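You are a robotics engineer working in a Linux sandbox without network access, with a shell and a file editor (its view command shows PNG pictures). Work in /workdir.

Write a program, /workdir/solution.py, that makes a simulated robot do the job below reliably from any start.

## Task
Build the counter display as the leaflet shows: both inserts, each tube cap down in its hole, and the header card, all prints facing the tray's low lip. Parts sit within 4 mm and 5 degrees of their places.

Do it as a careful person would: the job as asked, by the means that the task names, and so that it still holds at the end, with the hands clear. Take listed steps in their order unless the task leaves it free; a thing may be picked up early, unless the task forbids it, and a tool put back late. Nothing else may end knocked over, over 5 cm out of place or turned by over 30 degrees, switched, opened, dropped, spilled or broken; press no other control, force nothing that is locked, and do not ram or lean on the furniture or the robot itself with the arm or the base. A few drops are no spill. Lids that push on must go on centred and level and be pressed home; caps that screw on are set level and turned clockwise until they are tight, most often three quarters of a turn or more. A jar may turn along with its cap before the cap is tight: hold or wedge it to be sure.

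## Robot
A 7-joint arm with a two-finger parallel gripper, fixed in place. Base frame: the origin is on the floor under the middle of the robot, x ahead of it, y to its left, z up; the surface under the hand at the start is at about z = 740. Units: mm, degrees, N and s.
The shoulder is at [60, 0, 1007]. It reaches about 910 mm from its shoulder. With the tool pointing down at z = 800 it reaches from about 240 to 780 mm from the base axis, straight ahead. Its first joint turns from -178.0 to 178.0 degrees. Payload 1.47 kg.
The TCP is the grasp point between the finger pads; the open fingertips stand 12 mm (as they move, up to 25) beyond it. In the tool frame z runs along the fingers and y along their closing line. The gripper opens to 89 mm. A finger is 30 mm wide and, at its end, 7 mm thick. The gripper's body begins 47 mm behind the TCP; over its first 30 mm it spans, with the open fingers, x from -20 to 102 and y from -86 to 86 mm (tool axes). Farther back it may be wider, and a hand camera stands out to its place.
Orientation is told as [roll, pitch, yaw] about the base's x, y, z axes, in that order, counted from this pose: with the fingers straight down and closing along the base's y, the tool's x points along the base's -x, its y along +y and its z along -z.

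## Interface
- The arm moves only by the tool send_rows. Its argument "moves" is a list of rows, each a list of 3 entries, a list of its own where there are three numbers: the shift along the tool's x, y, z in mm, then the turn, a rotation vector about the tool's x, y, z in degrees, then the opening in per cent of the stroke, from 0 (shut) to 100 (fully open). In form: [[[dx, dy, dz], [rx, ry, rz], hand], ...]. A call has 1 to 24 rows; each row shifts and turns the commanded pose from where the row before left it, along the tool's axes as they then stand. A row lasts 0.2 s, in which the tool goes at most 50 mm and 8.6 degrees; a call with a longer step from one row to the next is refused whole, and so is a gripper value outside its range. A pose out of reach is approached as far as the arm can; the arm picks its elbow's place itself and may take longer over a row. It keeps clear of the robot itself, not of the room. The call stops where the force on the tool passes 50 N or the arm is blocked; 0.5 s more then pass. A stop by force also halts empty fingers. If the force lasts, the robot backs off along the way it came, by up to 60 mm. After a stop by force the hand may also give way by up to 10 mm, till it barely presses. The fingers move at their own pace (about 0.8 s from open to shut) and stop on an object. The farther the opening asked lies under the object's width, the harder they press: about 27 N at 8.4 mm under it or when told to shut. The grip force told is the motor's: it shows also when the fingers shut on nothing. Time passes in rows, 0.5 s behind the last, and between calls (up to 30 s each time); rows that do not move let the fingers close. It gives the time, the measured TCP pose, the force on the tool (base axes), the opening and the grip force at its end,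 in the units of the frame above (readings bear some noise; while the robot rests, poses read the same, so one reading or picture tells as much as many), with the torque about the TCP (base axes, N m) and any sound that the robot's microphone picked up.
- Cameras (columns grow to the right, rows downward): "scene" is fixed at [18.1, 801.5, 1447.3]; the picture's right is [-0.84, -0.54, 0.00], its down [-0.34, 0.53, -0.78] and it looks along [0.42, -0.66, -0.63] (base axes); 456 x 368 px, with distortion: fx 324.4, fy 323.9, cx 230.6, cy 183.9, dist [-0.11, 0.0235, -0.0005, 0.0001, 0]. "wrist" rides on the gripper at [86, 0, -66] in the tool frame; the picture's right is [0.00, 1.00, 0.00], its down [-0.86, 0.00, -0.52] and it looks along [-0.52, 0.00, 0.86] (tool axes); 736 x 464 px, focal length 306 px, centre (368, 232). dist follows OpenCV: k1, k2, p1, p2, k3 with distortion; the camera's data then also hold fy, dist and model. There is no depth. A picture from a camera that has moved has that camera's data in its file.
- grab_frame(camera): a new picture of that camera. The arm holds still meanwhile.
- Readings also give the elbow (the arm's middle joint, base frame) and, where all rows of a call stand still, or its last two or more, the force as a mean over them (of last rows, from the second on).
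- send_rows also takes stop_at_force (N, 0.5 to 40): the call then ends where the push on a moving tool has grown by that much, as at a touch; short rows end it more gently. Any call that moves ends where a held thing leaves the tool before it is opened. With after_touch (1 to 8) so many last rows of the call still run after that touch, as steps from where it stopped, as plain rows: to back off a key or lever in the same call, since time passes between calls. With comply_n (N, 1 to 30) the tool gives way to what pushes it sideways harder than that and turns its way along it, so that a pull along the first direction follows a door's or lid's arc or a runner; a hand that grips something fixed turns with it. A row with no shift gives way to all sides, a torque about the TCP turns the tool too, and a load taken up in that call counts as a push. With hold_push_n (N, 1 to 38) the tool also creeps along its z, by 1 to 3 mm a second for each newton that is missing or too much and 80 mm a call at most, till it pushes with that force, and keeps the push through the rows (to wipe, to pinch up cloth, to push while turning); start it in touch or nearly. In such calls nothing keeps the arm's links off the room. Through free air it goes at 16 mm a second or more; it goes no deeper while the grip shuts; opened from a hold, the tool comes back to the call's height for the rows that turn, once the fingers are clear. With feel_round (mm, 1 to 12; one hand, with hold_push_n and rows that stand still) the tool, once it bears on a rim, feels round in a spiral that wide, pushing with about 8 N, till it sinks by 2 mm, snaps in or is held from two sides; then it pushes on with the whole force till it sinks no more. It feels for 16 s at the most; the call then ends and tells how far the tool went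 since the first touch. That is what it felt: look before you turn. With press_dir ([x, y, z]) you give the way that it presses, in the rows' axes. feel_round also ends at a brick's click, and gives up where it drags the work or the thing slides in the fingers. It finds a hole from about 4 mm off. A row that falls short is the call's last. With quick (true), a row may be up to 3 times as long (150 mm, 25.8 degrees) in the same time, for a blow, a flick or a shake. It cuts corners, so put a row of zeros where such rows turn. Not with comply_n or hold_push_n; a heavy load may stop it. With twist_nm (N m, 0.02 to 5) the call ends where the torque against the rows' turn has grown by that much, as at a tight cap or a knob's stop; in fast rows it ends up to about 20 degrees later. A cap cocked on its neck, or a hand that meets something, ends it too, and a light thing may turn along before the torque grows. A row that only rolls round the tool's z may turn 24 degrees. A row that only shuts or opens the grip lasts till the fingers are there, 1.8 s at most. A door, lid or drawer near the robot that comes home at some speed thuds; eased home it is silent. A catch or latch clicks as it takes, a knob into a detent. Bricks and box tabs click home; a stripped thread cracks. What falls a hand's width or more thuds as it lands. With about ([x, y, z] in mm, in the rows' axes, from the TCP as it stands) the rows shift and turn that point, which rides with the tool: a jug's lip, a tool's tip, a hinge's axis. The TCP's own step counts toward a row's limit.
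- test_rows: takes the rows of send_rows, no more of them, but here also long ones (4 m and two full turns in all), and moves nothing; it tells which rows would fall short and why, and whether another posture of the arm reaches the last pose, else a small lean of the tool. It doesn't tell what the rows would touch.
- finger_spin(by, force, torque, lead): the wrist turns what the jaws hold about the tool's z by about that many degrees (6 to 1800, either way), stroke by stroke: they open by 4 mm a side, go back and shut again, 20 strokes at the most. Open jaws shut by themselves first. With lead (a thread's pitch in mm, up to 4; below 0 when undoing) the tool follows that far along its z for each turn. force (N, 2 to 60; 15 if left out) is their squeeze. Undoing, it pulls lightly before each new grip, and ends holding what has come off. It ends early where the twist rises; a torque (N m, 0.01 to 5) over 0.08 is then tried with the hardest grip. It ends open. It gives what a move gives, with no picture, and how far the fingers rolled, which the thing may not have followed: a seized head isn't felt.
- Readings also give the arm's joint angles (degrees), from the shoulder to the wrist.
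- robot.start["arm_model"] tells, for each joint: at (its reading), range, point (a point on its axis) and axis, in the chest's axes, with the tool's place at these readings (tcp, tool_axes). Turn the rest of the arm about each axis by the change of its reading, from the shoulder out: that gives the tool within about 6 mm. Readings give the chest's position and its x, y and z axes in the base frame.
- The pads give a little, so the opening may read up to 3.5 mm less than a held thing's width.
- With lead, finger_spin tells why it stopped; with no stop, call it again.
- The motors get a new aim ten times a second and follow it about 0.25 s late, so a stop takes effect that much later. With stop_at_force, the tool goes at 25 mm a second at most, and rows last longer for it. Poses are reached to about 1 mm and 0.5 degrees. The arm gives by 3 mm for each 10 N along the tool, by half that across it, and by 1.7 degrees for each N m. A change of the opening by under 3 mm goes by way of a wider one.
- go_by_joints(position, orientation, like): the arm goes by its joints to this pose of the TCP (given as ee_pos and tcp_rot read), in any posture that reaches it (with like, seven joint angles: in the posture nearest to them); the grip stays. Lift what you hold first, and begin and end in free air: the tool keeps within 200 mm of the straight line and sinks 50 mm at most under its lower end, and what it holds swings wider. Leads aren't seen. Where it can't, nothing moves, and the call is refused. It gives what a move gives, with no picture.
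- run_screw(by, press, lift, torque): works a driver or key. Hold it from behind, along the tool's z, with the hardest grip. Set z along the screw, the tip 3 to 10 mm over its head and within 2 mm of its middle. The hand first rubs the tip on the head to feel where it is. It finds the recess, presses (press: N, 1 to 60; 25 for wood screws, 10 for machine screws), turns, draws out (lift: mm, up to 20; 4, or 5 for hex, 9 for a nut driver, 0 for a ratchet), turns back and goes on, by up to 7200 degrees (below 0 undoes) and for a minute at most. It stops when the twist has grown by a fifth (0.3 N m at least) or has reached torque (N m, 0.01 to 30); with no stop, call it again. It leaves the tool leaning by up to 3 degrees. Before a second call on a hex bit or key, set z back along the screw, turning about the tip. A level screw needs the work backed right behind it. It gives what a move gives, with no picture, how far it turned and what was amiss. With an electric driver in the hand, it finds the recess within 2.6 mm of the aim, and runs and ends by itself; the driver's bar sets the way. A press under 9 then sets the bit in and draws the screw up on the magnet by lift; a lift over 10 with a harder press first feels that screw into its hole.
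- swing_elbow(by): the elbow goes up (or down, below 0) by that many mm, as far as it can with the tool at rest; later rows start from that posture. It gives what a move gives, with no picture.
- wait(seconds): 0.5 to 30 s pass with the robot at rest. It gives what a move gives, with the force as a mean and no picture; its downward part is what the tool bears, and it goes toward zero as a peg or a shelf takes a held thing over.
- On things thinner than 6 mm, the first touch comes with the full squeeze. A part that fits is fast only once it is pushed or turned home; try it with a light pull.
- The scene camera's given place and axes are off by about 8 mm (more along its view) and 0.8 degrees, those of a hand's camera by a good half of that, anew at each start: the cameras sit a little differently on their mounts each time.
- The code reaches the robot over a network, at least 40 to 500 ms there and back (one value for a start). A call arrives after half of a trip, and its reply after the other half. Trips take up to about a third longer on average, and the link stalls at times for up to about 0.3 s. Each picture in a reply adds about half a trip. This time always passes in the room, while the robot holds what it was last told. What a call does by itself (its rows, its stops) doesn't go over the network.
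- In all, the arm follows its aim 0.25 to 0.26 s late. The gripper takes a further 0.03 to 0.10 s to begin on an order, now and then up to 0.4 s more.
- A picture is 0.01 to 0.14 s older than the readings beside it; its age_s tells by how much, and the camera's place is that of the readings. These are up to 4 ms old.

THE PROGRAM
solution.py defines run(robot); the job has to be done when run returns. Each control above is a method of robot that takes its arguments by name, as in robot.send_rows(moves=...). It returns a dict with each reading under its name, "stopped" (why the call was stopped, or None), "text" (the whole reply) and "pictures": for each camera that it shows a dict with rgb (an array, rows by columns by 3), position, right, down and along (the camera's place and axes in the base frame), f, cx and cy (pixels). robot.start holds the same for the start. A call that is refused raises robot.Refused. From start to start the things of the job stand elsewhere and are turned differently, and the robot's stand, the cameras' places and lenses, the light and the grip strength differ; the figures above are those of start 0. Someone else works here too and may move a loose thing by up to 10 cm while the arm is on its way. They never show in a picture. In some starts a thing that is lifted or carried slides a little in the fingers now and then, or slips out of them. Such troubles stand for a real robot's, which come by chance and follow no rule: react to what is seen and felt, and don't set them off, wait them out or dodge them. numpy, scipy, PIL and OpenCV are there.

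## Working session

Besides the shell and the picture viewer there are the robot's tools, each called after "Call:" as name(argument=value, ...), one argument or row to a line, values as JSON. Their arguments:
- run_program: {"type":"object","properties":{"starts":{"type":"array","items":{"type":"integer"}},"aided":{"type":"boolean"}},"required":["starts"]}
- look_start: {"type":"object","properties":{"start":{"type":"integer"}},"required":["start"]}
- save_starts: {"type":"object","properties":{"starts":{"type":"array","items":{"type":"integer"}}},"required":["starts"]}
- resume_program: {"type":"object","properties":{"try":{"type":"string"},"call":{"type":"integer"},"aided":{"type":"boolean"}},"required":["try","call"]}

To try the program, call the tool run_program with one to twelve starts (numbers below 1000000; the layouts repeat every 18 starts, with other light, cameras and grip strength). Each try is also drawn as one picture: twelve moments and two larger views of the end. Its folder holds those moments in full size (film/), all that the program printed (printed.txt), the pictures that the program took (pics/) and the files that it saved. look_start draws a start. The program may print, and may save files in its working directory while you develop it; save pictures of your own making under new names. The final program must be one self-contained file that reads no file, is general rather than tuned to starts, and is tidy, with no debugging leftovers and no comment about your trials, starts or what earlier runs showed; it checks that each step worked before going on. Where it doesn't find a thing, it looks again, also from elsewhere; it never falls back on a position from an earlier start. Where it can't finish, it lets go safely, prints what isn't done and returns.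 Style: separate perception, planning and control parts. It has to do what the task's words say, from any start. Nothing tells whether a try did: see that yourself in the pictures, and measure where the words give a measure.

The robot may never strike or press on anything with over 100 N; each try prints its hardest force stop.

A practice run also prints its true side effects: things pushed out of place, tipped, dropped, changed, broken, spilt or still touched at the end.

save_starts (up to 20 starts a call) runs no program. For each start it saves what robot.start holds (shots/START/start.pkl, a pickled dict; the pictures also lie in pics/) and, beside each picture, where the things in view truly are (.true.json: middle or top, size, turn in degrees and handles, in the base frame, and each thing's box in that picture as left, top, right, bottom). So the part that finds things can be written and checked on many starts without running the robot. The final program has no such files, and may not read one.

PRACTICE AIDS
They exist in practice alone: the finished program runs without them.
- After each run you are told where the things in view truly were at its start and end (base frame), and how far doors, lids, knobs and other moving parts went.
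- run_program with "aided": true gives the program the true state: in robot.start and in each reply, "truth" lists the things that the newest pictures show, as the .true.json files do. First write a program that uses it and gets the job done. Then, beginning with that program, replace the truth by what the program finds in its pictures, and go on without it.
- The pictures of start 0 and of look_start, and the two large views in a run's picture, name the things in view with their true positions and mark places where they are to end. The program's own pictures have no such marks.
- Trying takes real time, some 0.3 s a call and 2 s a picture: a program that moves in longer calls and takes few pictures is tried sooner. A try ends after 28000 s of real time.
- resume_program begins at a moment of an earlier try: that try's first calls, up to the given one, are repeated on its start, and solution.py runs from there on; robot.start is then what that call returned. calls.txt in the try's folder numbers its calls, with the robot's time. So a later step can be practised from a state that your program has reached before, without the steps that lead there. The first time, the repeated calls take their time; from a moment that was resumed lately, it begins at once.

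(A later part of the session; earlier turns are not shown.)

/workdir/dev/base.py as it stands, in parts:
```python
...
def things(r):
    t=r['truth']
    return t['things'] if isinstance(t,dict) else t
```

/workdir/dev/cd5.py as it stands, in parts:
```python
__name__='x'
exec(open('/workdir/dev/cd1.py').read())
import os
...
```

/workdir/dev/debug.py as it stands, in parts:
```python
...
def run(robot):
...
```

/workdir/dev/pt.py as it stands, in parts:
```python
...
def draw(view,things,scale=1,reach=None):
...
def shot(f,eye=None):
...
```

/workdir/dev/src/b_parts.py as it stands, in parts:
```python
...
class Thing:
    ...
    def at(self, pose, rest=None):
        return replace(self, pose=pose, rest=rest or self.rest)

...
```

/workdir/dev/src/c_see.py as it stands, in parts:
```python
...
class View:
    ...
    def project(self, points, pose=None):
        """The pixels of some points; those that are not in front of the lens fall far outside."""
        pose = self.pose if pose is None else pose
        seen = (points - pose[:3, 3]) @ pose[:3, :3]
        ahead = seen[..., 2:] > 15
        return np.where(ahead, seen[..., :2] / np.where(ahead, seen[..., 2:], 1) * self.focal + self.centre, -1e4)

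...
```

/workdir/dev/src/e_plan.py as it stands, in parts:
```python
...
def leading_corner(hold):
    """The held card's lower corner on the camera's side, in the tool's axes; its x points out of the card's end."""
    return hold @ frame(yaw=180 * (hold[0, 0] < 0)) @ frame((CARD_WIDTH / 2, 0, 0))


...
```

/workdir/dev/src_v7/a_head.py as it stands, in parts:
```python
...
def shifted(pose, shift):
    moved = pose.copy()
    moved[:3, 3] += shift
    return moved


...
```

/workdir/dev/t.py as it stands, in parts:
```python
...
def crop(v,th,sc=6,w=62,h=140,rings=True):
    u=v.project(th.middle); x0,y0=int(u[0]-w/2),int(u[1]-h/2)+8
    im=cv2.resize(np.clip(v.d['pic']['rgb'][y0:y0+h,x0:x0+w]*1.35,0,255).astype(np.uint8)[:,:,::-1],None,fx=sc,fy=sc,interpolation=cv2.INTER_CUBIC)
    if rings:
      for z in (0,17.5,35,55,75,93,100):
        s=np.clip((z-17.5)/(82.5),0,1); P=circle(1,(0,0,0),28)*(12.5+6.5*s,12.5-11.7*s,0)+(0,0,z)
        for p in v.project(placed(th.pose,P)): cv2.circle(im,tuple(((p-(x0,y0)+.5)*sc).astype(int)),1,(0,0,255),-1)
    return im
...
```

```bash
cd /workdir; for i in 3 4 5; do echo "#### $i"; grep BRINKS runs/041_start$i/log.txt | cut -c1-200; awk '/=== FILL 10/{p=1} p' runs/041_start$i/log.txt | grep -v "display p\|FIND" | cut -c1-175 | head -64; done
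```

```text
#### 3
  45    79 BRINKS [([353.0, -146.0], np.float64(-90.3)), ([524.0, -434.0], np.float64(-0.3)), ([528.0, 835.0], np.float64(179.9))]
 532   854 === FILL 10 card [ 0.  58.7  4. ]
 532   854 take card upright [753.4 -16.1 848.2] -> built [681.7 229.5 844.3] top cost 22/10/7
 538   870   refit p063 card True 0.92 moved [-0.3  0.3 -0.1] err [0.4 0.1 0.2 0.1] tilt 2
 544   876   hold p064 True 0.87 [-0.3  0.1  0.   0.   0.  -0. ] err [ 0.3  0.1 -0.1  0.2] tilt 2 w 3.1
 545   878   took w 3.1
 547   882 === CARDDROP 6 9 [ 691.5  192.6 1010.5]
 549   883   fell [([694.0, 149.0, 824.0], -101.0, 34)] block [756.7 -16.8 757.3] tray [624.2 217.8 759.3]
 549   883   TROUBLE the arm was stopped
 553   887   TROUBLE the tray is not where it was
 571   920   found True upright [624.6 218.  759.3] hd -79 err [ 0.6  0.   0.3 -0.5] tilt 0
 573   933   refit p071 card False 0.05 moved [0. 0. 0.] err [-12.3  80.2  20.3  22.5] tilt 34
 591   966   refit p075 card False 0.03 moved [0. 0. 0.] err [-12.3  80.2  20.3  22.5] tilt 34
 591   966   refit p075 card False 0.07 moved [0. 0. 0.] err [-12.3  80.2  20.3  22.5] tilt 34
 591   966   refit p075 card False 0.02 moved [0. 0. 0.] err [-12.3  80.2  20.3  22.5] tilt 34
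 591   966   refit p075 card False 0.02 moved [0. 0. 0.] err [-12.3  80.2  20.3  22.5] tilt 34
 591   966   confirm False None
 637  1049   found True askew [654.4 224.4 745.1] hd -168 err [-39.6  75.4 -78.9 -67.5] tilt 34
Stopped: there is no card that can be found and taken. Not done: card.
#### 4
  44    79 BRINKS [([258.0, -192.0], np.float64(-89.6)), ([433.0, -488.0], np.float64(-0.2)), ([433.0, 785.0], np.float64(180.0))]
 717  1203 === FILL 10 card [ 0.  58.7  4. ]
 717  1203 take card upright [614.7 -45.6 848.4] -> built [495.2 196.9 844.5] top cost 10/0/16
 723  1220   refit p083 card True 0.75 moved [-1.3  0.2 -0.3] err [-0.2 -0.3  0.4 -0.2] tilt 2
 729  1227   hold p084 True 0.72 [ 1.1  0.3  0.   0.1 -0.   0.1] err [ 0.  -0.8  0.5 -0. ] tilt 2 w 2.8
 730  1229   took w 2.8
 731  1234    SOUND ['heard: thud']
 732  1236 === CARDDROP 16 35 [ 551.5  134.3 1142.3]
 734  1237   fell [([528.0, 87.0, 822.0], -8.0, 35)] block [618.  -45.3 757.5] tray [552.9 207.7 759.5]
 734  1237   TROUBLE the arm was stopped
 752  1265   found True askew [527.8  86.7 822.5] hd -8 err [-0.2 -0.3  0.5 -0. ] tilt 35
 752  1265 take card askew [527.8  86.7 822.5] -> askew [407.8   2.7 809.8] top cost 18/0/31
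 763  1304   took w 2.8
 786  1346   found True askew [407.5   4.9 740.6] hd -38 err [-0.5 -0.1 -0.4  0.2] tilt 90
 796  1387 STRAIGHTEN pink tube err [ 0.9 -0.6  0.5 -0. ] tilt 0
 806  1400 STRAIGHTEN pink tube err [ 0.5 -0.3  0.5 -0.3] tilt 0
 816  1413 STRAIGHTEN green tube err [-0.3  0.7  0.5 -0.2] tilt 0
 821  1418   refit p098 low insert False 0.50 moved [0. 0. 0.] err [-0.9  0.9  0.5 -0.1] tilt 0
 826  1426 STRAIGHTEN cream tube err [ 0.4 -0.1  0.5  0.6] tilt 0
 836  1439 STRAIGHTEN green tube err [-0.6 -0.   0.5 -0.1] tilt 0
 841  1444   refit p100 low insert False 0.55 moved [0. 0. 0.] err [-0.5  0.1  0.5 -0.1] tilt 0
 846  1452 STRAIGHTEN cream tube err [-0.6  1.3  0.5 -1.3] tilt 0
 846  1452 DRAG card [407.5   4.9 740.6] hd -38 at [407.5   4.9 761.4] way [ -67.8 -177.5    0. ] turn -54
 850  1466    stop: stopped in row 11: the force on th [407.9, 4.5, 762.8] [-0.7, -0.6, 0.6] [0.0, -0.03, 0.0] w 66.0
 851  1471   dragged [ 340.1 -172.1  762.7] [-0.6, 2.9, 5.2] None
 851  1471   TROUBLE there is no room to take it
 869  1502   found True askew [ 342.6 -170.3  740.5] hd -89 err [-0.4 -0.3 -0.5  0.4] tilt 90
 869  1502 DRAG card [ 342.6 -170.3  740.5] hd -89 at [ 342.6 -170.3  761.3] way [  30.2 -151.9    0. ] turn -40
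 873  1538    stop: stopped in row 11: the force on th [341.8, -170.1, 762.5] [-0.9, -0.3, 0.7] [0.06, -0.03, 0.0] w 66.1
 874  1543   dragged [ 372.7 -322.2  762.5] [-0.1, 2.1, 3.7] None
 874  1543   TROUBLE there is no room to take it
 892  1574   found True askew [ 375.4 -321.9  741.1] hd -127 err [0.4 0.1 0.1 0.3] tilt 90
 892  1574 DRAG card [ 375.4 -321.9  741.1] hd -127 at [ 375.4 -321.9  761.8] way [ -8.8 190.4   0. ] turn -56
 895  1603    stop: stopped in row 11: the force on th [376.7, -321.9, 762.5] [-0.9, 0.6, 2.1] [-0.04, 0.0, 0.02] w 66.1
 896  1609   dragged [ 367.5 -131.9  762.5] [-0.7, -1.9, 3.3] None
 896  1609   TROUBLE there is no room to take it
 914  1639   found True askew [ 365.6 -134.5  740.6] hd -174 err [ 0.6 -0.5 -0.4 -0.3] tilt 90
 914  1639 DRAG card [ 365.6 -134.5  740.6] hd -174 at [ 365.6 -134.5  761.4] way [ 122.9 -144.2    0. ] turn -47
 917  1671    stop: stopped in row 11: the force on th [366.0, -134.6, 762.8] [0.0, 0.6, 0.7] [0.0, -0.02, -0.03] w 65.9
 918  1676   dragged [ 488.8 -279.2  762.6] [-1.6, 1.2, 5.0] None
 918  1676   TROUBLE there is no room to take it
 936  1707   found True askew [ 489.3 -277.8  741. ] hd 140 err [ 0.3  0.2 -0.   0.3] tilt 90
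 936  1707 DRAG card [ 489.3 -277.8  741. ] hd 140 at [ 489.3 -277.8  761.8] way [-175.1  -64.1    0. ] turn -50
 939  1738    stop: stopped in row 11: the force on th [489.1, -278.8, 762.7] [-1.4, 1.0, 1.2] [0.0, 0.01, -0.01] w 65.9
 940  1743   dragged [ 315.  -342.4  762.6] [0.4, 0.2, 4.2] None
 940  1743   TROUBLE there is no room to take it
 958  1774   found True askew [ 261.2 -555.1  795.6] hd -173 err [ -56.8 -213.1   54.6   92.1] tilt 90
 958  1774 take card askew [ 261.2 -555.1  795.6] -> built [495.  197.4 844.5] top cost 30/0/32
 968  1811   TROUBLE the fingers missed the card
 987  1846   found True askew [ 147.7 -469.8  833.8] hd 168 err [-170.3 -127.8   92.8   72.8] tilt 90
Stopped: there is no card that can be found and taken. Not done: card.
#### 5
  45    73 BRINKS [([254.0, -195.0], np.float64(-89.8)), ([437.0, -486.0], np.float64(-0.2)), ([437.0, 785.0], np.float64(-180.0))]
 556   803 === FILL 10 card [ 0.  58.7  4. ]
 556   803 take card upright [ 494.1 -116.2  848.3] -> built [527.2 194.5 844.4] top cost 10/0/12
 561   818   refit p064 card True 0.95 moved [-0.9  0.  -0.1] err [-0.4 -0.2  0.3  0.3] tilt 2
 567   823   hold p065 True 0.93 [0.3 0.1 0.  0.  0.  0. ] err [-0.2 -0.1  0.5  0.5] tilt 2 w 2.8
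 568   824   took w 2.8
 569   827    SOUND ['heard: thud']
 570   828 === CARDDROP 5 19 [ 519.3   13.3 1091.9]
 572   829   fell [([554.0, 17.0, 812.0], -36.0, 55)] block [ 497.3 -116.2  757.4] tray [499.9 142.5 759.4]
 572   829   TROUBLE the arm was stopped
 590   859   refit p070 tall insert False 0.52 moved [0. 0. 0.] err [-0.5  0.1  0.4  0.2] tilt 0
 590   859   refit p070 low insert False 0.51 moved [0. 0. 0.] err [-0.6 -0.5  0.4 -0. ] tilt 0
 590   859   found True askew [553.9  17.1 811.9] hd -36 err [-0.1  0.1 -0.1  0.4] tilt 55
 590   859 take card askew [553.9  17.1 811.9] -> askew [ 637.  -122.7  809.7] top cost 115/0/83
 601   905   took w 2.9
 607   922    stop: stopped in row 8: the force on the [563.3, -102.6, 865.7] [-0.2, -0.4, 0.1] [-0.01, -0.22, 0.0] w 3.6
 626   956   found True askew [ 637.2 -119.6  745. ] hd 84 err [ 0.2  0.4 -1.   0.1] tilt 88
 636   992 STRAIGHTEN green tube err [-0.  -0.4  0.4 -0. ] tilt 0
 646  1003 STRAIGHTEN green tube err [-0.   1.5  0.4 -2.2] tilt 0
 656  1015 STRAIGHTEN pink tube err [-0.7 -0.6  0.4  0.2] tilt 0
 666  1027 STRAIGHTEN green tube err [ 0.6  0.3  0.4 -1. ] tilt 0
 676  1039 STRAIGHTEN pink tube err [-1.2  0.4  0.4  0.3] tilt 0
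 676  1039 DRAG card [ 637.2 -119.6  745. ] hd 84 at [ 637.2 -119.6  765.7] way [ 35.1 -90.3   0. ] turn -18
 680  1050    stop: stopped in row 11: the force on th [637.3, -119.8, 766.8] [-1.0, -0.5, 0.1] [0.02, -0.01, 0.0] w 65.3
 681  1053   dragged [ 673.7 -209.7  762.6] [-1.0, 1.2, 3.7] None
 681  1053   TROUBLE there is no room to take it
 699  1081   found True askew [ 672.  -188.8  741. ] hd 71 err [ 1.   0.2  0.  -0.3] tilt 90
 699  1081 DRAG card [ 672.  -188.8  741. ] hd 71 at [ 672.  -188.8  761.8] way [ -17.8 -137.1    0. ] turn 35
 702  1108    stop: stopped in row 11: the force on th [673.6, -188.9, 762.8] [0.1, -0.7, 1.0] [0.06, -0.01, 0.01] w 65.8
 703  1112   dragged [ 655.5 -325.2  762.5] [-0.8, 1.7, 5.0] None
 703  1112   TROUBLE there is no room to take it
 723  1147   found True askew [ 655.  -325.4  740.8] hd 103 err [-0.  -0.4 -0.2  0. ] tilt 90
 723  1147 DRAG card [ 655.  -325.4  740.8] hd 103 at [ 642.6 -271.8  761.7] way [-172.8   -3.3    0. ] turn -25
 726  1172    stop: stopped in row 11: the force on th [643.0, -272.2, 762.8] [-0.3, -1.4, 0.3] [-0.02, 0.03, 0.0] w 65.6
 727  1176   dragged [ 470.8 -275.5  762.7] [0.6, 0.0, 3.4] None
 727  1176   TROUBLE there is no room to take it
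 745  1204   found True askew [ 464.  -330.4  741.5] hd 80 err [-0.  -0.4  0.5  0.2] tilt 90
 745  1204 DRAG card [ 464.  -330.4  741.5] hd 80 at [ 464.  -330.4  762.3] way [-154.8  -14.3    0. ] turn 10
 748  1241    stop: stopped in row 11: the force on th [464.1, -331.0, 762.6] [-0.5, 0.3, 2.1] [0.04, 0.0, 0.03] w 65.6
 749  1246   dragged [ 310.  -345.5  762.5] [0.6, 0.7, 4.6] None
 749  1246   TROUBLE there is no room to take it
 796  1337   found True askew [ 311.5 -347.2  740.5] hd 90 err [-0.5 -2.2 -0.5 -0.5] tilt 90
 796  1337 take card askew [ 311.5 -347.2  740.5] -> built [527.5 194.5 844.4] top cost 190/2/40
 807  1389   took w 3.0
 814  1405   hold p105 True 0.96 [  0.8   0.1 -10.4   0.1  -0.2   0. ] err [-0.2  0.5 -8.6  0.1] tilt 1 w 3.0
 822  1413   dips True [ 0.  -0.  -4.4] n 8 [-0.2, -0.2, -0.3] [0.01, -0.01, 0.01]
 824  1415    stop: stopped in row 3: the force on the [560.6, 176.3, 986.8] [-0.6, -0.6, 1.1] [0.0, -0.03, 0.0] w 3.0
 824  1415   enter False at [12.5  0.3 29.7] [-0.6, -0.6, 1.1] [0.0, -0.03, 0.0]
 828  1418   hold p106 True 0.95 [ 0.5 -0.1  0.6 -0.  -0.1  0. ] err [-0.5  0.2 -8.4  0.1] tilt 1 w 3.0
 848  1438   dips True [ 0.2  0.1 -5.1] n 20 [0.3, 0.6, 0.7] [0.04, -0.01, -0.01]
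 852  1444    stop: stopped in row 11: the force on th [550.2, 182.0, 950.0] [0.7, 0.9, 0.3] [-0.01, -0.02, -0.03] w 3.0
 852  1444   bottoms False -6.5
 852  1444   enter False at [ 0.9  0.5 -6.5] [0.7, 0.9, 0.3] [-0.01, -0.02, -0.03]
 856  1447   hold p107 True 0.99 [-0.6  0.2  0.9  0.1  0.2  0. ] err [-0.3 -0.  -6.7  0.1] tilt 1 w 3.0
 866  1457   dips True [-0.2 -0.1 -3.6] n 10 [-0.5, 0.3, -0.5] [0.01, -0.03, -0.03]
 870  1463    stop: stopped in row 11: the force on th [549.7, 182.7, 949.3] [0.2, -0.2, 0.4] [-0.04, -0.05, -0.02] w 3.0
 870  1463   bottoms False -6.4
 870  1463   enter False at [ 0.1 -0.7 -6.4] [0.2, -0.2, 0.4] [-0.04, -0.05, -0.02]
 874  1466   hold p108 True 0.97 [-0.   0.   0.3  0.   0.  -0. ] err [-0.2 -0.1 -6.6  0. ] tilt 1 w 3.0
 880  1473   dips True [-0.1  0.1 -4.5] n 6 [-0.5, 0.4, 0.1] [-0.04, -0.03, 0.01]
 882  1475    stop: stopped in row 3: the force on the [560.5, 176.4, 986.9] [-0.1, 0.1, 0.0] [0.0, -0.03, -0.02] w 3.0
 882  1475   enter False at [12.4  0.1 31.4] [-0.1, 0.1, 0.0] [0.0, -0.03, -0.02]
 886  1478   hold p109 True 0.93 [ 0.1 -0.2  0.3 -0.1 -0.   0. ] err [-0.4  0.6 -6.3  0.1] tilt 1 w 3.0
 896  1488   dips True [-0.5  0.2 -3.9] n 10 [-0.6, -0.1, -0.7] [-0.01, -0.02, -0.01]
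 900  1494    stop: stopped in row 11: the force on th [550.7, 183.4, 949.5] [0.6, -0.6, 0.6] [-0.05, 0.02, -0.02] w 3.0
```

```bash
cd /workdir; cat dev/pt.py | head -60; cat dev/cd1.py; ls runs/041_start3 | head -3; ls runs/041_start3/*.pkl | tail -1
```

```text
import pickle,glob,sys,time
for f in ('a_head','b_parts','c_see','d_stock','e_plan'): exec(open(f'/workdir/dev/src/{f}.py').read())
_Eye=Eye
NOM=np.array([[0,-np.cos(np.radians(31)),-np.sin(np.radians(31)),86],[1,0,0,0],[0,-np.sin(np.radians(31)),np.cos(np.radians(31)),-66],[0,0,0,1.]])
def Eye():
    return _Eye(dict(position=NOM[:3,3],right=NOM[:3,0],down=NOM[:3,1],along=NOM[:3,2]),np.eye(4))
def toolof(d): r=d['rot']; return frame(d['ee'],r[2],r[1],r[0])@np.diag([-1.,1,-1,1])
np.set_printoptions(precision=2,suppress=True,linewidth=170)
NAMES={'display tray':'tray','tall display insert':'tall insert','low display insert':'low insert','header card':'card','body cream travel tube':'cream tube','foot balm travel tube':'pink tube','hand cream travel tube':'green tube','display leaflet':'leaflet','slotted block':'block'}
def load(files,eye):
    views=[];T={}
    for f in files:
        d=pickle.load(open(f,'rb')); views.append(View(d['pic'],toolof(d),eye)); views[-1].d=d
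        for t in d['truth'] or []: T[(t['name'],tuple(t['centre']))]=t
    return views,[dict(t,kind=NAMES.get(t['name'],t['name'])) for t in T.values()]
def err(th,T):
    m=th.middle
    if th.kind=='leaflet': m=placed(th.pose,np.array([[0,96.5,132.]]))[0]
    c=[t for t in T if t['kind']==th.kind]
    if not c: return np.r_[m[:2],0]
    t=min(c,key=lambda t:np.linalg.norm(t['centre']-m)); dy=wrapped(heading(th.pose)-t['yaw'])
    if 'insert' in th.kind: dy=(dy+90)%180-90
    return np.r_[(m-t['centre'])[:2],dy]
def draw(view,things,scale=1,reach=None):
    im=cv2.resize(np.clip(view.rgb,0,255).astype(np.uint8)[:,:,::-1],None,fx=scale,fy=scale,interpolation=cv2.INTER_CUBIC)
    m=cv2.resize((~view.open).astype(np.uint8),None,fx=scale,fy=scale,interpolation=cv2.INTER_NEAREST)>0
    im[m]=im[m]//2+np.uint8([60,0,0])
    for th in things:
        for line in [silhouette(view,th)]+[rim_line(view,th,r) for r in th.shape.rims]:
            for u in view.project(placed(th.pose,line[0])): cv2.circle(im,tuple(((u+.5)*scale).astype(int)),0 if scale<2 else 1,(0,0,255),-1)
        if reach:
            for e in edges_of(view,th,reach,[o for o in things if o is not th]):
                for u in e.pixels: cv2.circle(im,tuple(((u+.5)*scale).astype(int)),0 if scale<2 else 1,(0,255,0),-1)
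    return im
RUNS=sorted(glob.glob('/workdir/runs/009_*')+glob.glob('/workdir/runs/010_*'))
def topdown(W,title='',sc=0.55,extra=()):
    im=np.full((int(800*sc),int(1200*sc),3),235,np.uint8)
    f=lambda P:np.c_[(700-P[:,1])*sc,(950-P[:,0])*sc].astype(np.int32)
    col={'tray':(30,50,90),'card':(0,0,0),'block':(160,160,160),'leaflet':(255,200,200),'tin':(200,80,0),'tall insert':(60,140,190),'low insert':(110,190,230),'cream tube':(120,200,200),'pink tube':(160,110,240),'green tube':(80,160,60)}
    for t in sorted(W,key=lambda t:(t.kind!='leaflet',t.kind!='tray')):
        cv2.fillConvexPoly(im,cv2.convexHull(f(placed(t.pose,t.shape.corners))),col[t.kind])
        if t.is_tube: cv2.circle(im,tuple(f(placed(t.pose,np.array([[0,0,8.]])))[0]),3,(0,0,0),-1)
        if t.kind=='tray': cv2.polylines(im,[f(placed(t.pose,np.array([[-99,60,0],[99,60,0.]])))],0,(0,0,255),2)
    for r in (320,690): cv2.circle(im,tuple(f(np.array([[60,0.]]))[0]),int(r*sc),(200,200,200),1)
    for P in extra:
        for u in f(P): cv2.circle(im,tuple(u),1,(0,0,255),-1)
    cv2.putText(im,title,(4,16),0,0.55,(0,0,0),1); return im
def shot(f,eye=None):
    d=pickle.load(open(f,'rb')); p=d['pic']; p['rgb']=cv2.imdecode(p['png'],1)
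    if eye is None:
        eye=Eye(); eye.mount,eye.table,eye.grey=d['mount'],d['table'],d['grey']; eye.given=d.get('given',NOM)
    v=View(p,d['tool'],eye); v.d=d; v.things=[Thing(*t) for t in d['things']]
    for t in v.things:
        if t.rest=='held': t.pose=d['tool']@d['hold']
    v.truth=d['truth']; v.held=next((t for t in v.things if t.rest=='held'),None)
    v.get=lambda k:[t for t in v.things if t.kind==k][0]
    return v
exec(open('/workdir/dev/pt.py').read())
import re
def dropshots(run,i):
    d=f'/workdir/runs/{run}_start{i}'; L=open(d+'/log.txt').read()
    n=int(re.search(r'(\d+) +\d+ === CARDDROP',L).group(1)); out=[]
    for f in sorted(glob.glob(d+'/p[0-9]*.pkl'))[::-1]:
        if pickle.load(open(f,'rb'))['call']<=n: break
        out.append(f)
    return out[::-1]
if __name__=='__main__':
    ims=[]
    for i in range(12):
        F=dropshots('039',i); print(i,[f[-8:-4] for f in F])
        best=None
        for f in F[1:]:
            v=shot(f); c=[t for t in v.truth if t['kind']=='card']
            if not c: continue
            u=v.project(np.array([c[0]['centre']]))[0]; s=np.linalg.norm(u-(368,200))+ (0 if v.pose[2,2]>-0.9 else 60)
            if best is None or s<best[0]: best=(s,v,u,f)
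        s,v,u,f=best; im=np.clip(v.rgb,0,255).astype(np.uint8)[:,:,::-1]
        x=int(np.clip(u[0]-170,0,736-340)); y=int(np.clip(u[1]-150,0,464-300)); im=im[y:y+300,x:x+340].copy(); cv2.putText(im,f'{i} {f[-8:-4]}',(4,16),0,0.55,(0,255,255),1); ims.append(im)
    cv2.imwrite('/workdir/view/cd1.png',np.vstack([np.hstack(ims[k:k+4]) for k in (0,4,8)]))
calls.txt
film
film.png
runs/041_start3/p086.pkl
```

View /workdir/runs/041_start3/film.png

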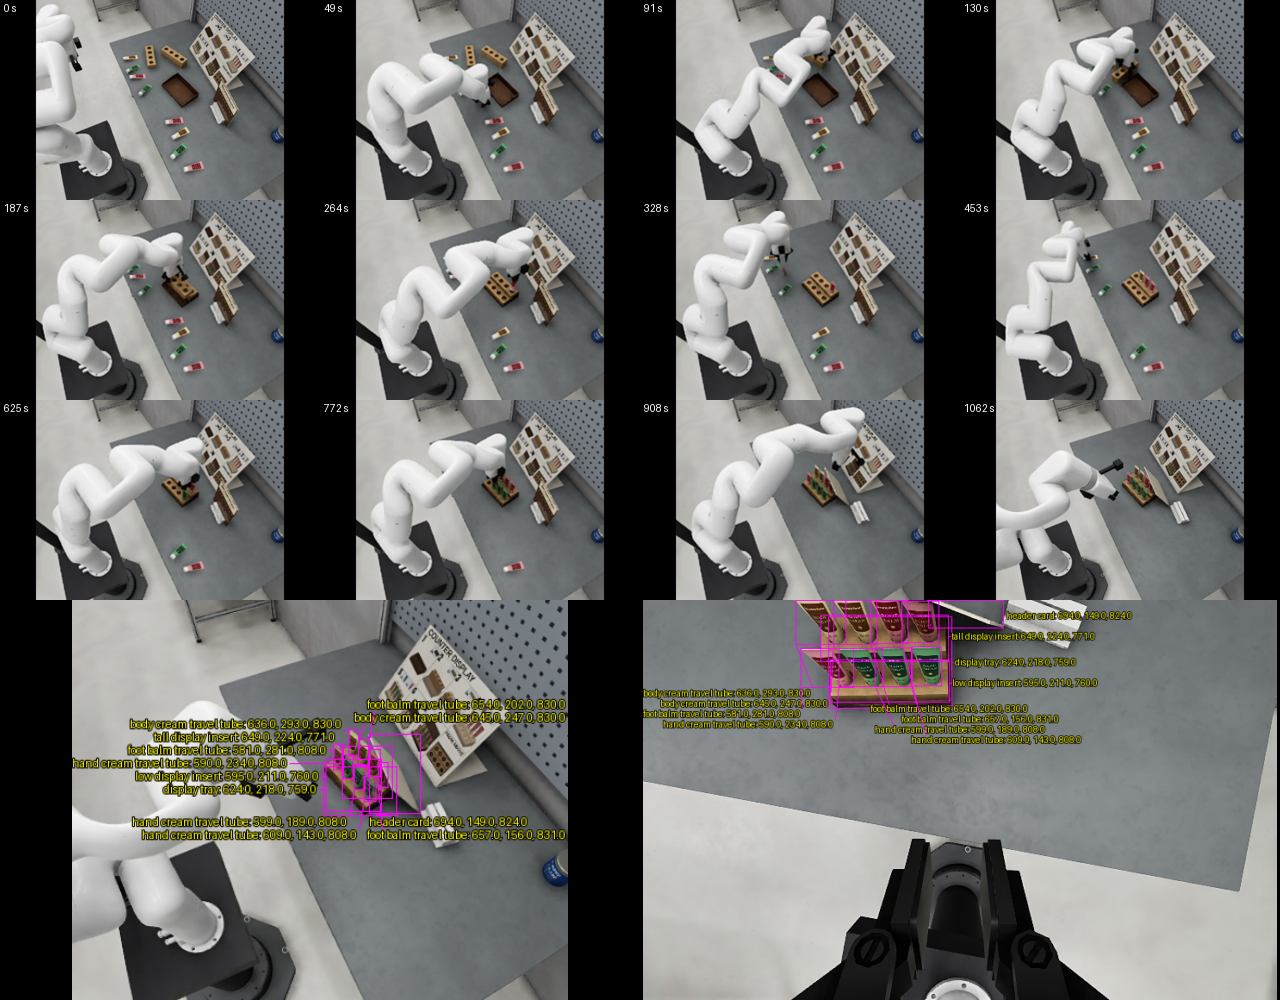

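```bash
cd /workdir; cat dev/src/c_see.py
```

```text
# ======================================================================================
# Perception
# ======================================================================================

# How far a fit may move a thing: shifts along, then turns about, its level axes or those of the pinch.
ON_TABLE = np.array([30, 30, 0, 0, 0, 15.0])
LEANING = np.array([3, 3, 0, 2, 0, 1.0])
ASKEW = np.array([30, 30, 15, 20, 20, 20.0])
BETWEEN_PADS = np.array([10, 1, 10, 1, 10, 0.5])
DANGLING = np.array([5, 0.2, 0.15, 2, 1.2, 0])
GRIPPED = np.array([3, 0.15, 0, 2, 0, 0.1])
HANGING = np.array([0.25, 0.15, 8, 2, 3, 0.1])
NESTED = np.array([1, 1, 0, 0, 0, 0.5])
IN_SLOT = np.array([1.5, 1, 0, 2, 0, 0.5])
MOUNT_SPREAD = np.array([6, 6, 12, 0.8, 0.8, 0.8])
SPOTS_ASKEW = 1500


def colour_maps(rgb, grey):
    """For each named colour, how well each pixel shows it (0 to 1), judged against the table's grey."""
    red, green, blue = np.moveaxis(np.log((rgb + 6) / (grey + 6)), -1, 0)
    hue = np.degrees(np.arctan2(blue - green, red - green))
    strength, light = np.hypot(blue - green, red - green), green

    def tint(low, high, least):
        return ramp(hue, low - 4, low + 4) * ramp(hue, high + 4, high - 4) * ramp(strength, 0.7 * least, 1.3 * least)

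    plain = ramp(strength, 0.14, 0.08)
    maps = {"plain": plain * ramp(light, -1.2, -0.9), "coloured": 1 - plain,
            "white": plain * ramp(light, 0.15, 0.3), "cap": ramp(strength, 0.34, 0.24) * ramp(light, -0.9, -0.6),
            "table": plain * ramp(light, 0.38, 0.24) * ramp(light, -1.2, -0.9),
            "paper": ramp(strength, 0.2, 0.14) * ramp(light, 0.1, 0.24),
            "pale": ramp(strength, 0.3, 0.22) * ramp(light, 0.05, 0.25),
            "brown": tint(-56, -15, 0.17) * ramp(light, -0.1, -0.3),
            "card": tint(-62, -20, 0.09) * ramp(light, 0.2, 0.0),
            "tan": tint(-74, -46, 0.24),
            "pink": tint(-22, 30, 0.13), "green": tint(-170, -98, 0.13), "blue": tint(105, 165, 0.3),
            "cream": tint(-92, -44, 0.09),
            "board": tint(-95, -35, 0.08) * ramp(strength, 0.36, 0.28) * ramp(light, -0.7, -0.5),
            "black": ramp(light, -0.8, -1.0) * ramp(strength, 0.3, 0.2)}
    maps.update({"cream print": np.maximum(maps["cream"], maps["brown"]), "pink print": maps["pink"],
                 "green print": maps["green"], "cream": maps["cream"] * ramp(strength, 0.44, 0.35)})
    maps["bright tan"] = maps["tan"] * ramp(light, -0.2, 0.0)
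    maps["lit board"] = np.maximum(maps["board"], maps["pale"])
    maps["part"] = np.maximum(maps["coloured"], maps["white"])
    maps["print"] = np.maximum(maps["card"], maps["pale"])
    return {name: (255 * values).astype(np.uint8) for name, values in maps.items()}


class View:
    """One picture of the wrist camera, taken at a pose of the tool."""

    def __init__(self, picture, tool, eye):
        self.eye, self.given = eye, tool @ eye.given
        self.focal, self.centre = picture["f"], np.array([picture["cx"], picture["cy"]]) - 0.5
        self.rgb = cv2.GaussianBlur(np.asarray(picture["rgb"], np.float32), (0, 0), 0.6)
        self.maps = colour_maps(cv2.GaussianBlur(self.rgb, (0, 0), 0.7), self._table_grey())
        self.open = ~self._hand()

    @property
    def pose(self):
        return self.given @ self.eye.mount

    def project(self, points, pose=None):
        """The pixels of some points; those that are not in front of the lens fall far outside."""
        pose = self.pose if pose is None else pose
        seen = (points - pose[:3, 3]) @ pose[:3, :3]
        ahead = seen[..., 2:] > 15
        return np.where(ahead, seen[..., :2] / np.where(ahead, seen[..., 2:], 1) * self.focal + self.centre, -1e4)

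    def lookup(self, image, pixels):
        """The values of an image at the nearest pixels, zero outside it."""
        height, width = image.shape[:2]
        column, row = np.moveaxis(np.rint(pixels).astype(int), -1, 0)
        inside = (column > 1) & (column < width - 2) & (row > 1) & (row < height - 2)
        return image[row * inside, column * inside] * inside

    def colours(self, pixels):
        return cv2.remap(self.rgb, pixels.astype(np.float32), None, cv2.INTER_LINEAR, borderMode=cv2.BORDER_REPLICATE)

    def hides(self, things, points):
        """Which points lie behind or in any of the things, or close to the outline of a held one."""
        into, half = solids(things)
        half = half + np.reshape([1.5 * (thing.rest == "held") for thing in things for _ in thing.shape.boxes], (-1, 1))
        start, end = placed(into, self.pose[None, :3, 3]), placed(into, points)
        along = end - start + 1e-9
        low, high = (-half[:, None] - start) / along, (half[:, None] - start) / along
        enters, leaves = np.minimum(low, high).max(-1), np.maximum(low, high).min(-1)
        return ((enters < leaves) & (enters < 0.995) & (leaves > 0)).any(0)

    def cover(self, thing):
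        """Takes a thing's outline out of the part of the picture that is looked at."""
        corners = thing.shape.corners
        spokes = np.linspace(corners, corners.mean(0), 12).reshape(-1, 3)
        pixels = self.project(placed(thing.pose, spokes))
        pixels = pixels[pixels[:, 0] > -1e4]
        if len(pixels) > 2:
            mask = np.zeros(self.open.shape, np.uint8)
            cv2.fillConvexPoly(mask, cv2.convexHull(pixels.astype(np.int32)), 1)
            self.open = self.open & (cv2.dilate(mask, np.ones((5, 5), np.uint8)) == 0)

    def _table_grey(self):
        """The table's colour in this picture: the commonest one near the last known."""
        pixels = self.project(lattice(range(400, 780, 6), range(-330, 560, 6), [self.eye.table]))
        pixels = pixels[self.lookup(np.ones(self.rgb.shape[:2], bool), pixels)]
        if len(pixels) > 150:
            seen = np.log(self.colours(pixels[:, None])[:, 0] + 6)
            seen = seen[seen[:, 1] > np.log(55)]
            grey = np.median(seen, 0) if self.eye.grey is None else np.log(self.eye.grey + 6)
            for spread in (0.14, 0.08, 0.06):
                off = seen - grey
                alike = seen[(np.ptp(off, axis=1) < spread) & (np.abs(off[:, 1]) < 0.3)]
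                if len(alike) > 60:
                    grey = np.median(alike, 0)
            if self.eye.grey is None:
                self.eye.grey = np.exp(grey) - 6
            return (np.exp(grey) - 6).astype(np.float32)
        return np.float32([120, 120, 120] if self.eye.grey is None else self.eye.grey)

    def _hand(self):
        black = (self.maps["black"] > 128).astype(np.uint8)
        black[:int(self.centre[1]) + 25] = 0
        black = cv2.morphologyEx(black, cv2.MORPH_OPEN, np.ones((7, 7), np.uint8))
        black = cv2.morphologyEx(black, cv2.MORPH_CLOSE, np.ones((9, 9), np.uint8))
        return cv2.dilate(black, np.ones((9, 9), np.uint8)) > 0


@dataclass
class Edges:
    """Points of a thing, in its own axes, with the edges found for them in one view."""
    view: View
    points: np.ndarray
    normals: np.ndarray
    pixels: np.ndarray
    sought: int

    def misfit(self, pose, camera=None):
        return ((self.view.project(placed(pose, self.points), camera) - self.pixels) * self.normals).sum(1)


def silhouette(view, thing):
    """Points along a thing's outline in a view, with the outward normals there."""
    points, normals, hulls = [], [], []
    for corners in thing.shape.pieces:
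        pixels = view.project(placed(thing.pose, corners))
        if pixels.min() <= -1e4:
            return np.zeros((0, 3)), np.zeros((0, 2))
        first = cv2.convexHull(pixels.astype(np.float32), returnPoints=False)[:, 0]
        second = np.roll(first, -1)
        sides = pixels[second] - pixels[first]
        outward = unit(sides[:, ::-1] * (1, -1))
        outward *= np.sign((outward * (pixels[first] - pixels[first].mean(0))).sum(1, keepdims=True))
        ends = np.r_[0, np.cumsum(np.minimum(np.linalg.norm(sides, axis=1), 300))]
        side, share = np.divmod(np.interp(np.arange(1, ends[-1], 3), ends, np.arange(len(ends))), 1)
        side = side.astype(int)
        points.append(corners[first[side]] + share[:, None] * (corners[second[side]] - corners[first[side]]))
        normals.append(outward[side])
        hulls.append((outward, (outward * pixels[first]).sum(1)))
    points, normals = np.vstack(points), np.vstack(normals)
    pixels = view.project(placed(thing.pose, points))
    outer = np.all([(pixels @ outward.T - levels).max(1) > -0.15 for outward, levels in hulls], axis=0)
    return points[outer], normals[outer]


def rim_line(view, thing, rim):
    """The points of a rim that face the camera, with the normals that lead away from its colour."""
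    pixels, ahead, outside = (view.project(placed(thing.pose, rim.points + step))
                              for step in (0, np.cross(rim.outward, rim.facing), rim.outward))
    normals = unit((ahead - pixels)[:, ::-1] * (1, -1))
    normals *= np.sign(((outside - pixels) * normals).sum(1, keepdims=True))
    seen = ((placed(inverse(thing.pose), view.pose[None, :3, 3]) - rim.points) * rim.facing).sum(1) > 0
    return rim.points[seen], normals[seen]


def find_edges(view, thing, line, colour, reach, blockers, beyond=None):
    """Seeks, along each normal of a line, the strongest step from a colour to another, or to a darker or paler one."""
    points, normals = line
    world = placed(thing.pose, points)
    pixels = view.project(world)
    free = view.lookup(view.open, pixels) & ~view.hides(blockers, world)
    points, normals, pixels = points[free], normals[free], pixels[free]
    if not len(points):
        return Edges(view, points, normals, pixels, 0)
    offsets = np.arange(-reach, reach + 0.01, 0.25)
    along = lambda extra: pixels[:, None] + normals[:, None] * (offsets[None, :, None] + extra)
    step = np.linalg.norm(view.colours(along(0.9)) - view.colours(along(-0.9)), axis=-1)
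    inner, outer = (view.lookup(view.maps[colour], along(extra)).astype(int) for extra in (-2.2, 2.2))
    ends = outer < inner - 80
    if beyond == "darker":
        ends |= view.colours(along(2.2)).sum(-1) < 0.82 * view.colours(along(-2.2)).sum(-1)
    elif beyond == "paler":
        ends |= view.colours(along(2.2)).min(-1) > 1.18 * view.colours(along(-2.2)).min(-1)
    peak = (step >= np.roll(step, 1, 1)) & (step >= np.roll(step, -1, 1)) & (np.abs(offsets) < reach)
    merit = step * (peak & ends & (inner > 110) & view.lookup(view.open, along(2.2))) * (1 - 0.3 * np.abs(offsets) / reach)
    best, rows = merit.argmax(1).clip(1, len(offsets) - 2), np.arange(len(points))
    before, here, after = (step[rows, best + k] for k in (-1, 0, 1))
    offset = offsets[best] + 0.125 * (after - before) / np.maximum(2 * here - before - after, 1e-3)
    found = merit[rows, best] > 9
    return Edges(view, points[found], normals[found], (pixels + normals * offset[:, None])[found], len(points))


def edges_of(view, thing, reach, blockers):
    """The edges of a thing in a view. Those that lie in shadow or against a like colour are left out."""
    shape, facing = thing.shape, -unit(view.pose[:3, 3] - thing.middle) @ thing.pose[:3, 1]
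    (points, normals), rims = silhouette(view, thing), shape.rims
    wanted, colour = np.full(len(points), thing.rest in shape.rests), shape.colour
    if thing.kind == "card":
        wanted[:] = (abs(facing) if thing.rest == "askew" else facing) > 0.2
        rims = [rim for rim in rims if abs(facing) < 0.06 or (abs(facing) < 0.35 and rim.outward[1] * facing >= 0)]
        blockers = [*blockers, block_of(thing)] if thing.rest == "upright" else blockers
    elif thing.is_tube:
        dangling = thing.rest == "held" and abs(facing) < 0.2
        wanted = (thing.rest in ("lying", "askew")) | ((points[:, 2] > CAP_HEIGHT) & (not dangling))
        rims = rims if dangling else rims[:1]
        colour = thing.kind.replace("tube", "print") if thing.rest in ("upright", "wedged") else colour
    lines = [((points[wanted], normals[wanted]), colour, "darker" if thing.is_tube else None)]
    lines += [(rim_line(view, thing, rim), rim.colour, rim.beyond) for rim in rims]
    return [find_edges(view, thing, line, colour, reach, blockers, beyond) for line, colour, beyond in lines if len(line[0])]


def joint_edges(view, thing, reach, blockers):
    """The edges of a thing and of the inserts that ride in it, all as points of the thing."""
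    group = [thing, *[rider.at(thing.pose @ rider.pose) for rider in thing.riders]]
    return [replace(found, points=placed(inverse(thing.pose) @ part.pose, found.points))
            for part in group if part is thing or part.kind in INSERT_HEIGHTS
            for found in edges_of(view, part, reach, [*blockers, *[other for other in group if other is not part]])]


def adjusted(misfit, values, spread, scale):
    """The values, expected within a spread around zero, that make the misfits small; outliers count for little."""
    errors = misfit(values)
    slopes = np.stack([(misfit(values + 0.01 * step) - errors) / 0.01 for step in np.eye(len(values))], axis=1)
    change = np.zeros(len(values))
    for _ in range(8):
        weighted = slopes.T / (1 + ((errors + slopes @ change) / scale) ** 2)
        change = -np.linalg.solve(weighted @ slopes + np.diag(spread ** -2.0), weighted @ errors + values / spread ** 2)
    return values + change


@dataclass
class Fit:
    """A thing at a fitted pose, with how many of its edges were found there, and their share of those in view."""
    thing: Thing
    count: int
    share: float


def nudged(thing, twist, pivot=None):
    """A thing's pose after a twist in the axes of a pivot, by default the level ones at its origin."""
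    pivot = frame(thing.pose[:3, 3], heading(thing.pose)) if pivot is None else pivot
    return pivot @ twisted(twist) @ inverse(pivot) @ thing.pose


class Eye:
    """Finds things in views. Learns how the camera really sits on the hand and how high the table is."""

    def __init__(self, picture, tool):
        camera = frame(picture["position"])
        camera[:3, :3] = Rotation.from_matrix(np.transpose([picture["right"], picture["down"], picture["along"]])).as_matrix()
        self.given, self.mount = inverse(tool) @ camera, np.eye(4)
        self.table = TABLE_HEIGHT
        self.grey = None

    @staticmethod
    def likeness(views, patches, poses):
        """For each pose, how well the views show the patches (0 to 1); unseen patches count for little."""
        total = np.zeros(len(poses))
        for patch in patches:
            world = placed(poses, patch.points)
            shown, seen = np.zeros(world.shape[:2]), np.zeros(world.shape[:2])
            for view in views:
                pixels = view.project(world)
                weight = view.lookup(view.open, pixels).astype(float)
                if patch.facing is not None:
                    sight = unit(view.pose[:3, 3] - world)
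                    weight *= ramp((sight * (poses[:, :3, :3] @ patch.facing)[:, None]).sum(-1), 0.08, 0.3)
                shown += weight * view.lookup(view.maps[patch.colour], pixels) / 255
                seen += weight
            share = (shown if patch.shown else seen - shown) / np.maximum(seen, 1e-6)
            trust = np.minimum(seen, 1)
            total += np.log(0.02 + 0.98 * ((share * trust).sum(1) + 0.1) / (trust.sum(1) + 0.3))
        return np.exp(total / len(patches))

    def shows(self, views, thing):
        """How well the views show a thing at its pose; a tube may lie on either face."""
        poses = [thing.pose, thing.pose @ frame(yaw=180)] if thing.is_tube else [thing.pose]
        return self.likeness(views, thing.shape.rests[thing.rest].patches, np.array(poses)).max()

    def misses(self, view, thing, others):
        """Whether a view shows the whole place of a thing that rests on the table, and the thing is not there."""
        if thing.rest not in ("lying", "upright"):
            return False
        points = placed(thing.pose, thing.shape.rests[thing.rest].patches[1].points)
        sight = view.pose[:3, 3] - thing.middle
        if np.linalg.norm(sight) > 520 or unit(sight) @ (-thing.pose[:3, 1] if thing.kind == "card" else (0, 0, 1)) < 0.45:
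            return False
        clear = view.lookup(view.open, view.project(points)) & ~view.hides(others, points)
        return clear.all() and self.shows([view], thing) < 0.35

    def search(self, views, kind, rest, spots, count=1):
        """The likeliest poses of a kind of thing near some spots, as (likeness, thing)."""
        shape = SHAPES[kind]
        way = shape.rests[rest]

        def posed(places):
            poses = np.tile(np.eye(4), (len(places), 1, 1))
            poses[:, :3, :3] = Rotation.from_euler("xyz", places[:, 3:], degrees=True).as_matrix()
            poses[:, :3, 3] = places[:, :3]
            return poses @ way.pose

        def rated(places, patches):
            parts = np.array_split(places, len(places) // 20000 + 1) if len(places) else []
            return np.concatenate([[]] + [self.likeness(views, patches, posed(part)) for part in parts])

        spots = np.vstack([spots + height * UP for height in way.heights])
        scores = rated(np.c_[spots, np.tile((0, 0, -90), (len(spots), 1))], way.patches[:1])
        best = np.argsort(-scores)[:SPOTS_ASKEW if rest == "askew" else None]
        spots = spots[best[scores[best] > 0.4]]
        turns = lattice(way.rolls, way.pitches, way.yaws)
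        places = np.c_[np.repeat(spots, len(turns), 0), np.tile(turns, (len(spots), 1))]
        places = places[rated(places, way.patches[1:2]) > 0.5]
        scores, found = rated(places, way.patches), []
        steps = [shape.grain] * 2 + [span.step * (len(span) > 1) for span in (way.heights, way.rolls, way.pitches, way.yaws)]
        around = np.random.default_rng(0).uniform(-0.7, 0.7, (400, 6)) * steps
        while len(found) < count and scores.max(initial=0) > 0.3:
            near = places[scores.argmax()] + around
            fine = rated(near, way.patches)
            thing = Thing(kind, posed(near[fine >= fine.max() - 0.01].mean(0, keepdims=True))[0], rest)
            found.append((fine.max(), thing))
            middles = placed(inverse(thing.pose) @ posed(places), shape.middle[None])[:, 0]
            scores[(np.abs(middles - shape.middle) < np.ptp(shape.corners, axis=0) / 2 + 12).all(1)] = 0
        return sorted(found, key=lambda entry: -entry[0])

    def fit(self, views, thing, freedom=ON_TABLE, blockers=(), reaches=(7, 4, 2, 2), pivot=None):
        """Moves a thing till its edges lie on those in the views."""
        axes = np.eye(6)[freedom > 0]
        values, moved = np.zeros(len(axes)), thing
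        for reach in reaches:
            edges = [found for view in views for found in joint_edges(view, moved, reach, blockers)]

            def misfit(trial):
                pose = nudged(thing, trial @ axes, pivot)
                return np.concatenate([[]] + [found.misfit(pose) for found in edges])

            values = adjusted(misfit, values, axes @ freedom, max(0.5, reach / 4))
            moved = thing.at(nudged(thing, values @ axes, pivot))
        count = sum((np.abs(found.misfit(moved.pose)) < 1).sum() for found in edges)
        return Fit(moved, count, count / max(20, sum(found.sought for found in edges)))

    def best_fit(self, view, thing, freedom, starts, blockers=(), pivot=None):
        """Of the fits that begin at some twists away from a thing's pose, the one that explains most edges."""
        fits = [self.fit([view], thing.at(nudged(thing, np.array(start, float), pivot)), freedom, blockers,
                         (12, 7, 4, 2, 2), pivot) for start in starts]
        return max(fits, key=lambda fit: (fit.share > thing.shape.sure, fit.count))

    def steady_fit(self, view, thing, freedom, starts, blockers):
        """The fit of a thing that has most likely stayed where it was; a far one has to explain clearly more edges."""
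        near = self.fit([view], thing, freedom, blockers, (4, 2, 2))
        far = self.best_fit(view, thing, freedom, starts, blockers)
        return far if far.count > 1.2 * near.count else near

    def calibrate(self, views, things, blockers=(), reaches=(6, 4, 2, 2)):
        """Fits the camera's mount and the places of some things on the table to the views, all at once."""
        spread = np.r_[MOUNT_SPREAD, np.tile(ON_TABLE[[0, 1, 5]], len(things))]

        def posed(trial):
            return [nudged(thing, np.r_[x, y, 0, 0, 0, yaw]) for thing, (x, y, yaw) in zip(things, trial[6:].reshape(-1, 3))]

        for reach in reaches:
            pairs = [(thing, found) for thing in things for view in views
                     for found in edges_of(view, thing, reach, [other for other in blockers if other is not thing])]

            def misfit(trial):
                cameras = {view: view.given @ twisted(trial) for view in views}
                poses = dict(zip(things, posed(trial)))
                return np.concatenate([[]] + [found.misfit(poses[thing], cameras[found.view]) for thing, found in pairs])

            start = np.r_[twist_between(np.eye(4), self.mount), np.zeros(3 * len(things))]
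            values = adjusted(misfit, start, spread, max(0.5, reach / 4))
            for thing, pose in zip(things, posed(values)):
                thing.pose = pose
            self.mount = twisted(values)
```

```bash
cd /workdir; cat > dev/cd6.py <<'E'
__name__='x'
exec(open('/workdir/dev/cd1.py').read())
def sheet(run,ks,name,things=None,crop=(368,300)):
    ims=[]
    for k in ks:
        v=shot(f'/workdir/runs/{run}/p{k:03d}.pkl'); im=draw(v,things(v) if things else [])
        c=[t for t in v.truth if t['kind']=='card']; u=v.project(np.array([c[0]['centre']]))[0] if c else (368,232)
        x=int(np.clip(u[0]-crop[0]//2,0,736-crop[0])); y=int(np.clip(u[1]-crop[1]//2,0,464-crop[1])); im=im[y:y+crop[1],x:x+crop[0]].copy(); cv2.putText(im,f'{run[4:]} {k}',(4,16),0,0.55,(0,255,255),1); ims.append(im)
    while len(ims)%4: ims.append(0*ims[0])
    return np.vstack([np.hstack(ims[k:k+4]) for k in range(0,len(ims),4)])
E
python3 - <<'E'
exec(open('/workdir/dev/cd6.py').read())
n=len(glob.glob('/workdir/runs/041_start4/p[0-9]*.pkl')); print(n)
cv2.imwrite('/workdir/view/a.png',np.vstack([sheet('041_start3',[76,77,78,79],'',crop=(330,270)),sheet('041_start4',[n-9,n-8,n-7,n-6],'',crop=(330,270))]))
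E
```

```text
126
```

View /workdir/view/a.png

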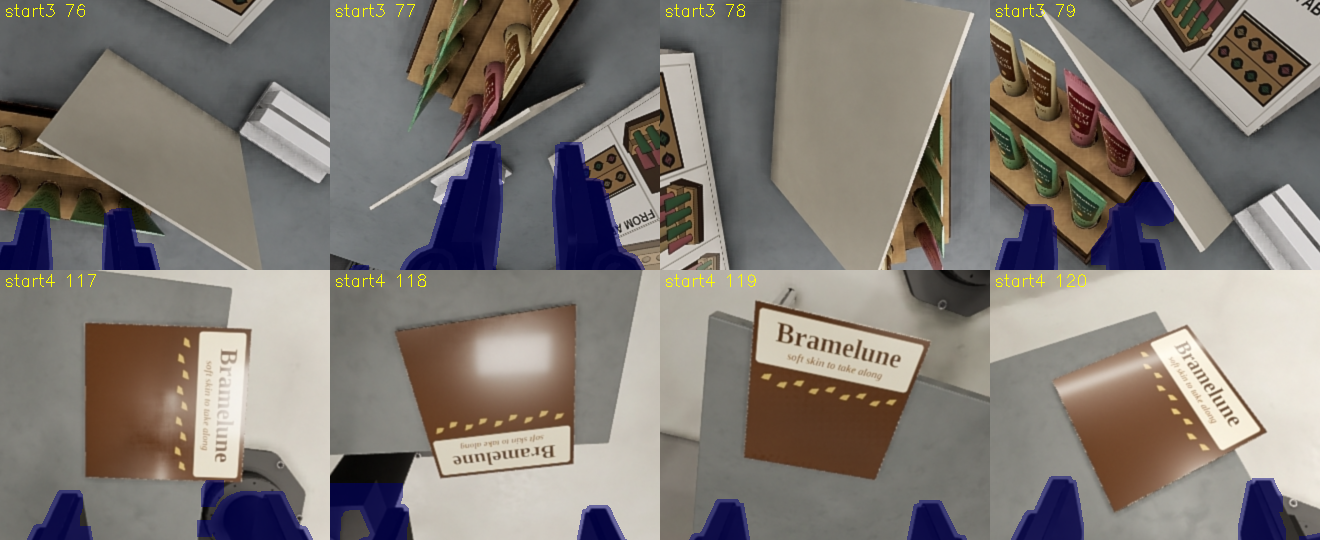

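```bash
cd /workdir; python3 - <<'E'
exec(open('/workdir/dev/cd6.py').read())
ims=[]
for k in (105,109):
    v=shot(f'/workdir/runs/041_start5/p{k:03d}.pkl'); c=v.held
    T=[t for t in v.truth if t['kind']=='card'][0]; print(c.middle-T['centre'],leading_corner(v.d['hold'])[:3,3])
    im=draw(v,[c],2,reach=7); ims.append(im[:800,560:900])
    c2=c.at(shifted(c.pose,(T['centre']-c.middle)*(0,0,1))); ims.append(draw(v,[c2],2,reach=7)[:800,560:900])
cv2.imwrite('/workdir/view/a.png',np.hstack(ims))
E
```

```text
[-0.55  0.68  1.79] [ 69.5    0.   202.45]
[-0.41  0.75 -6.67] [ 70.09  -0.23 211.  ]
```

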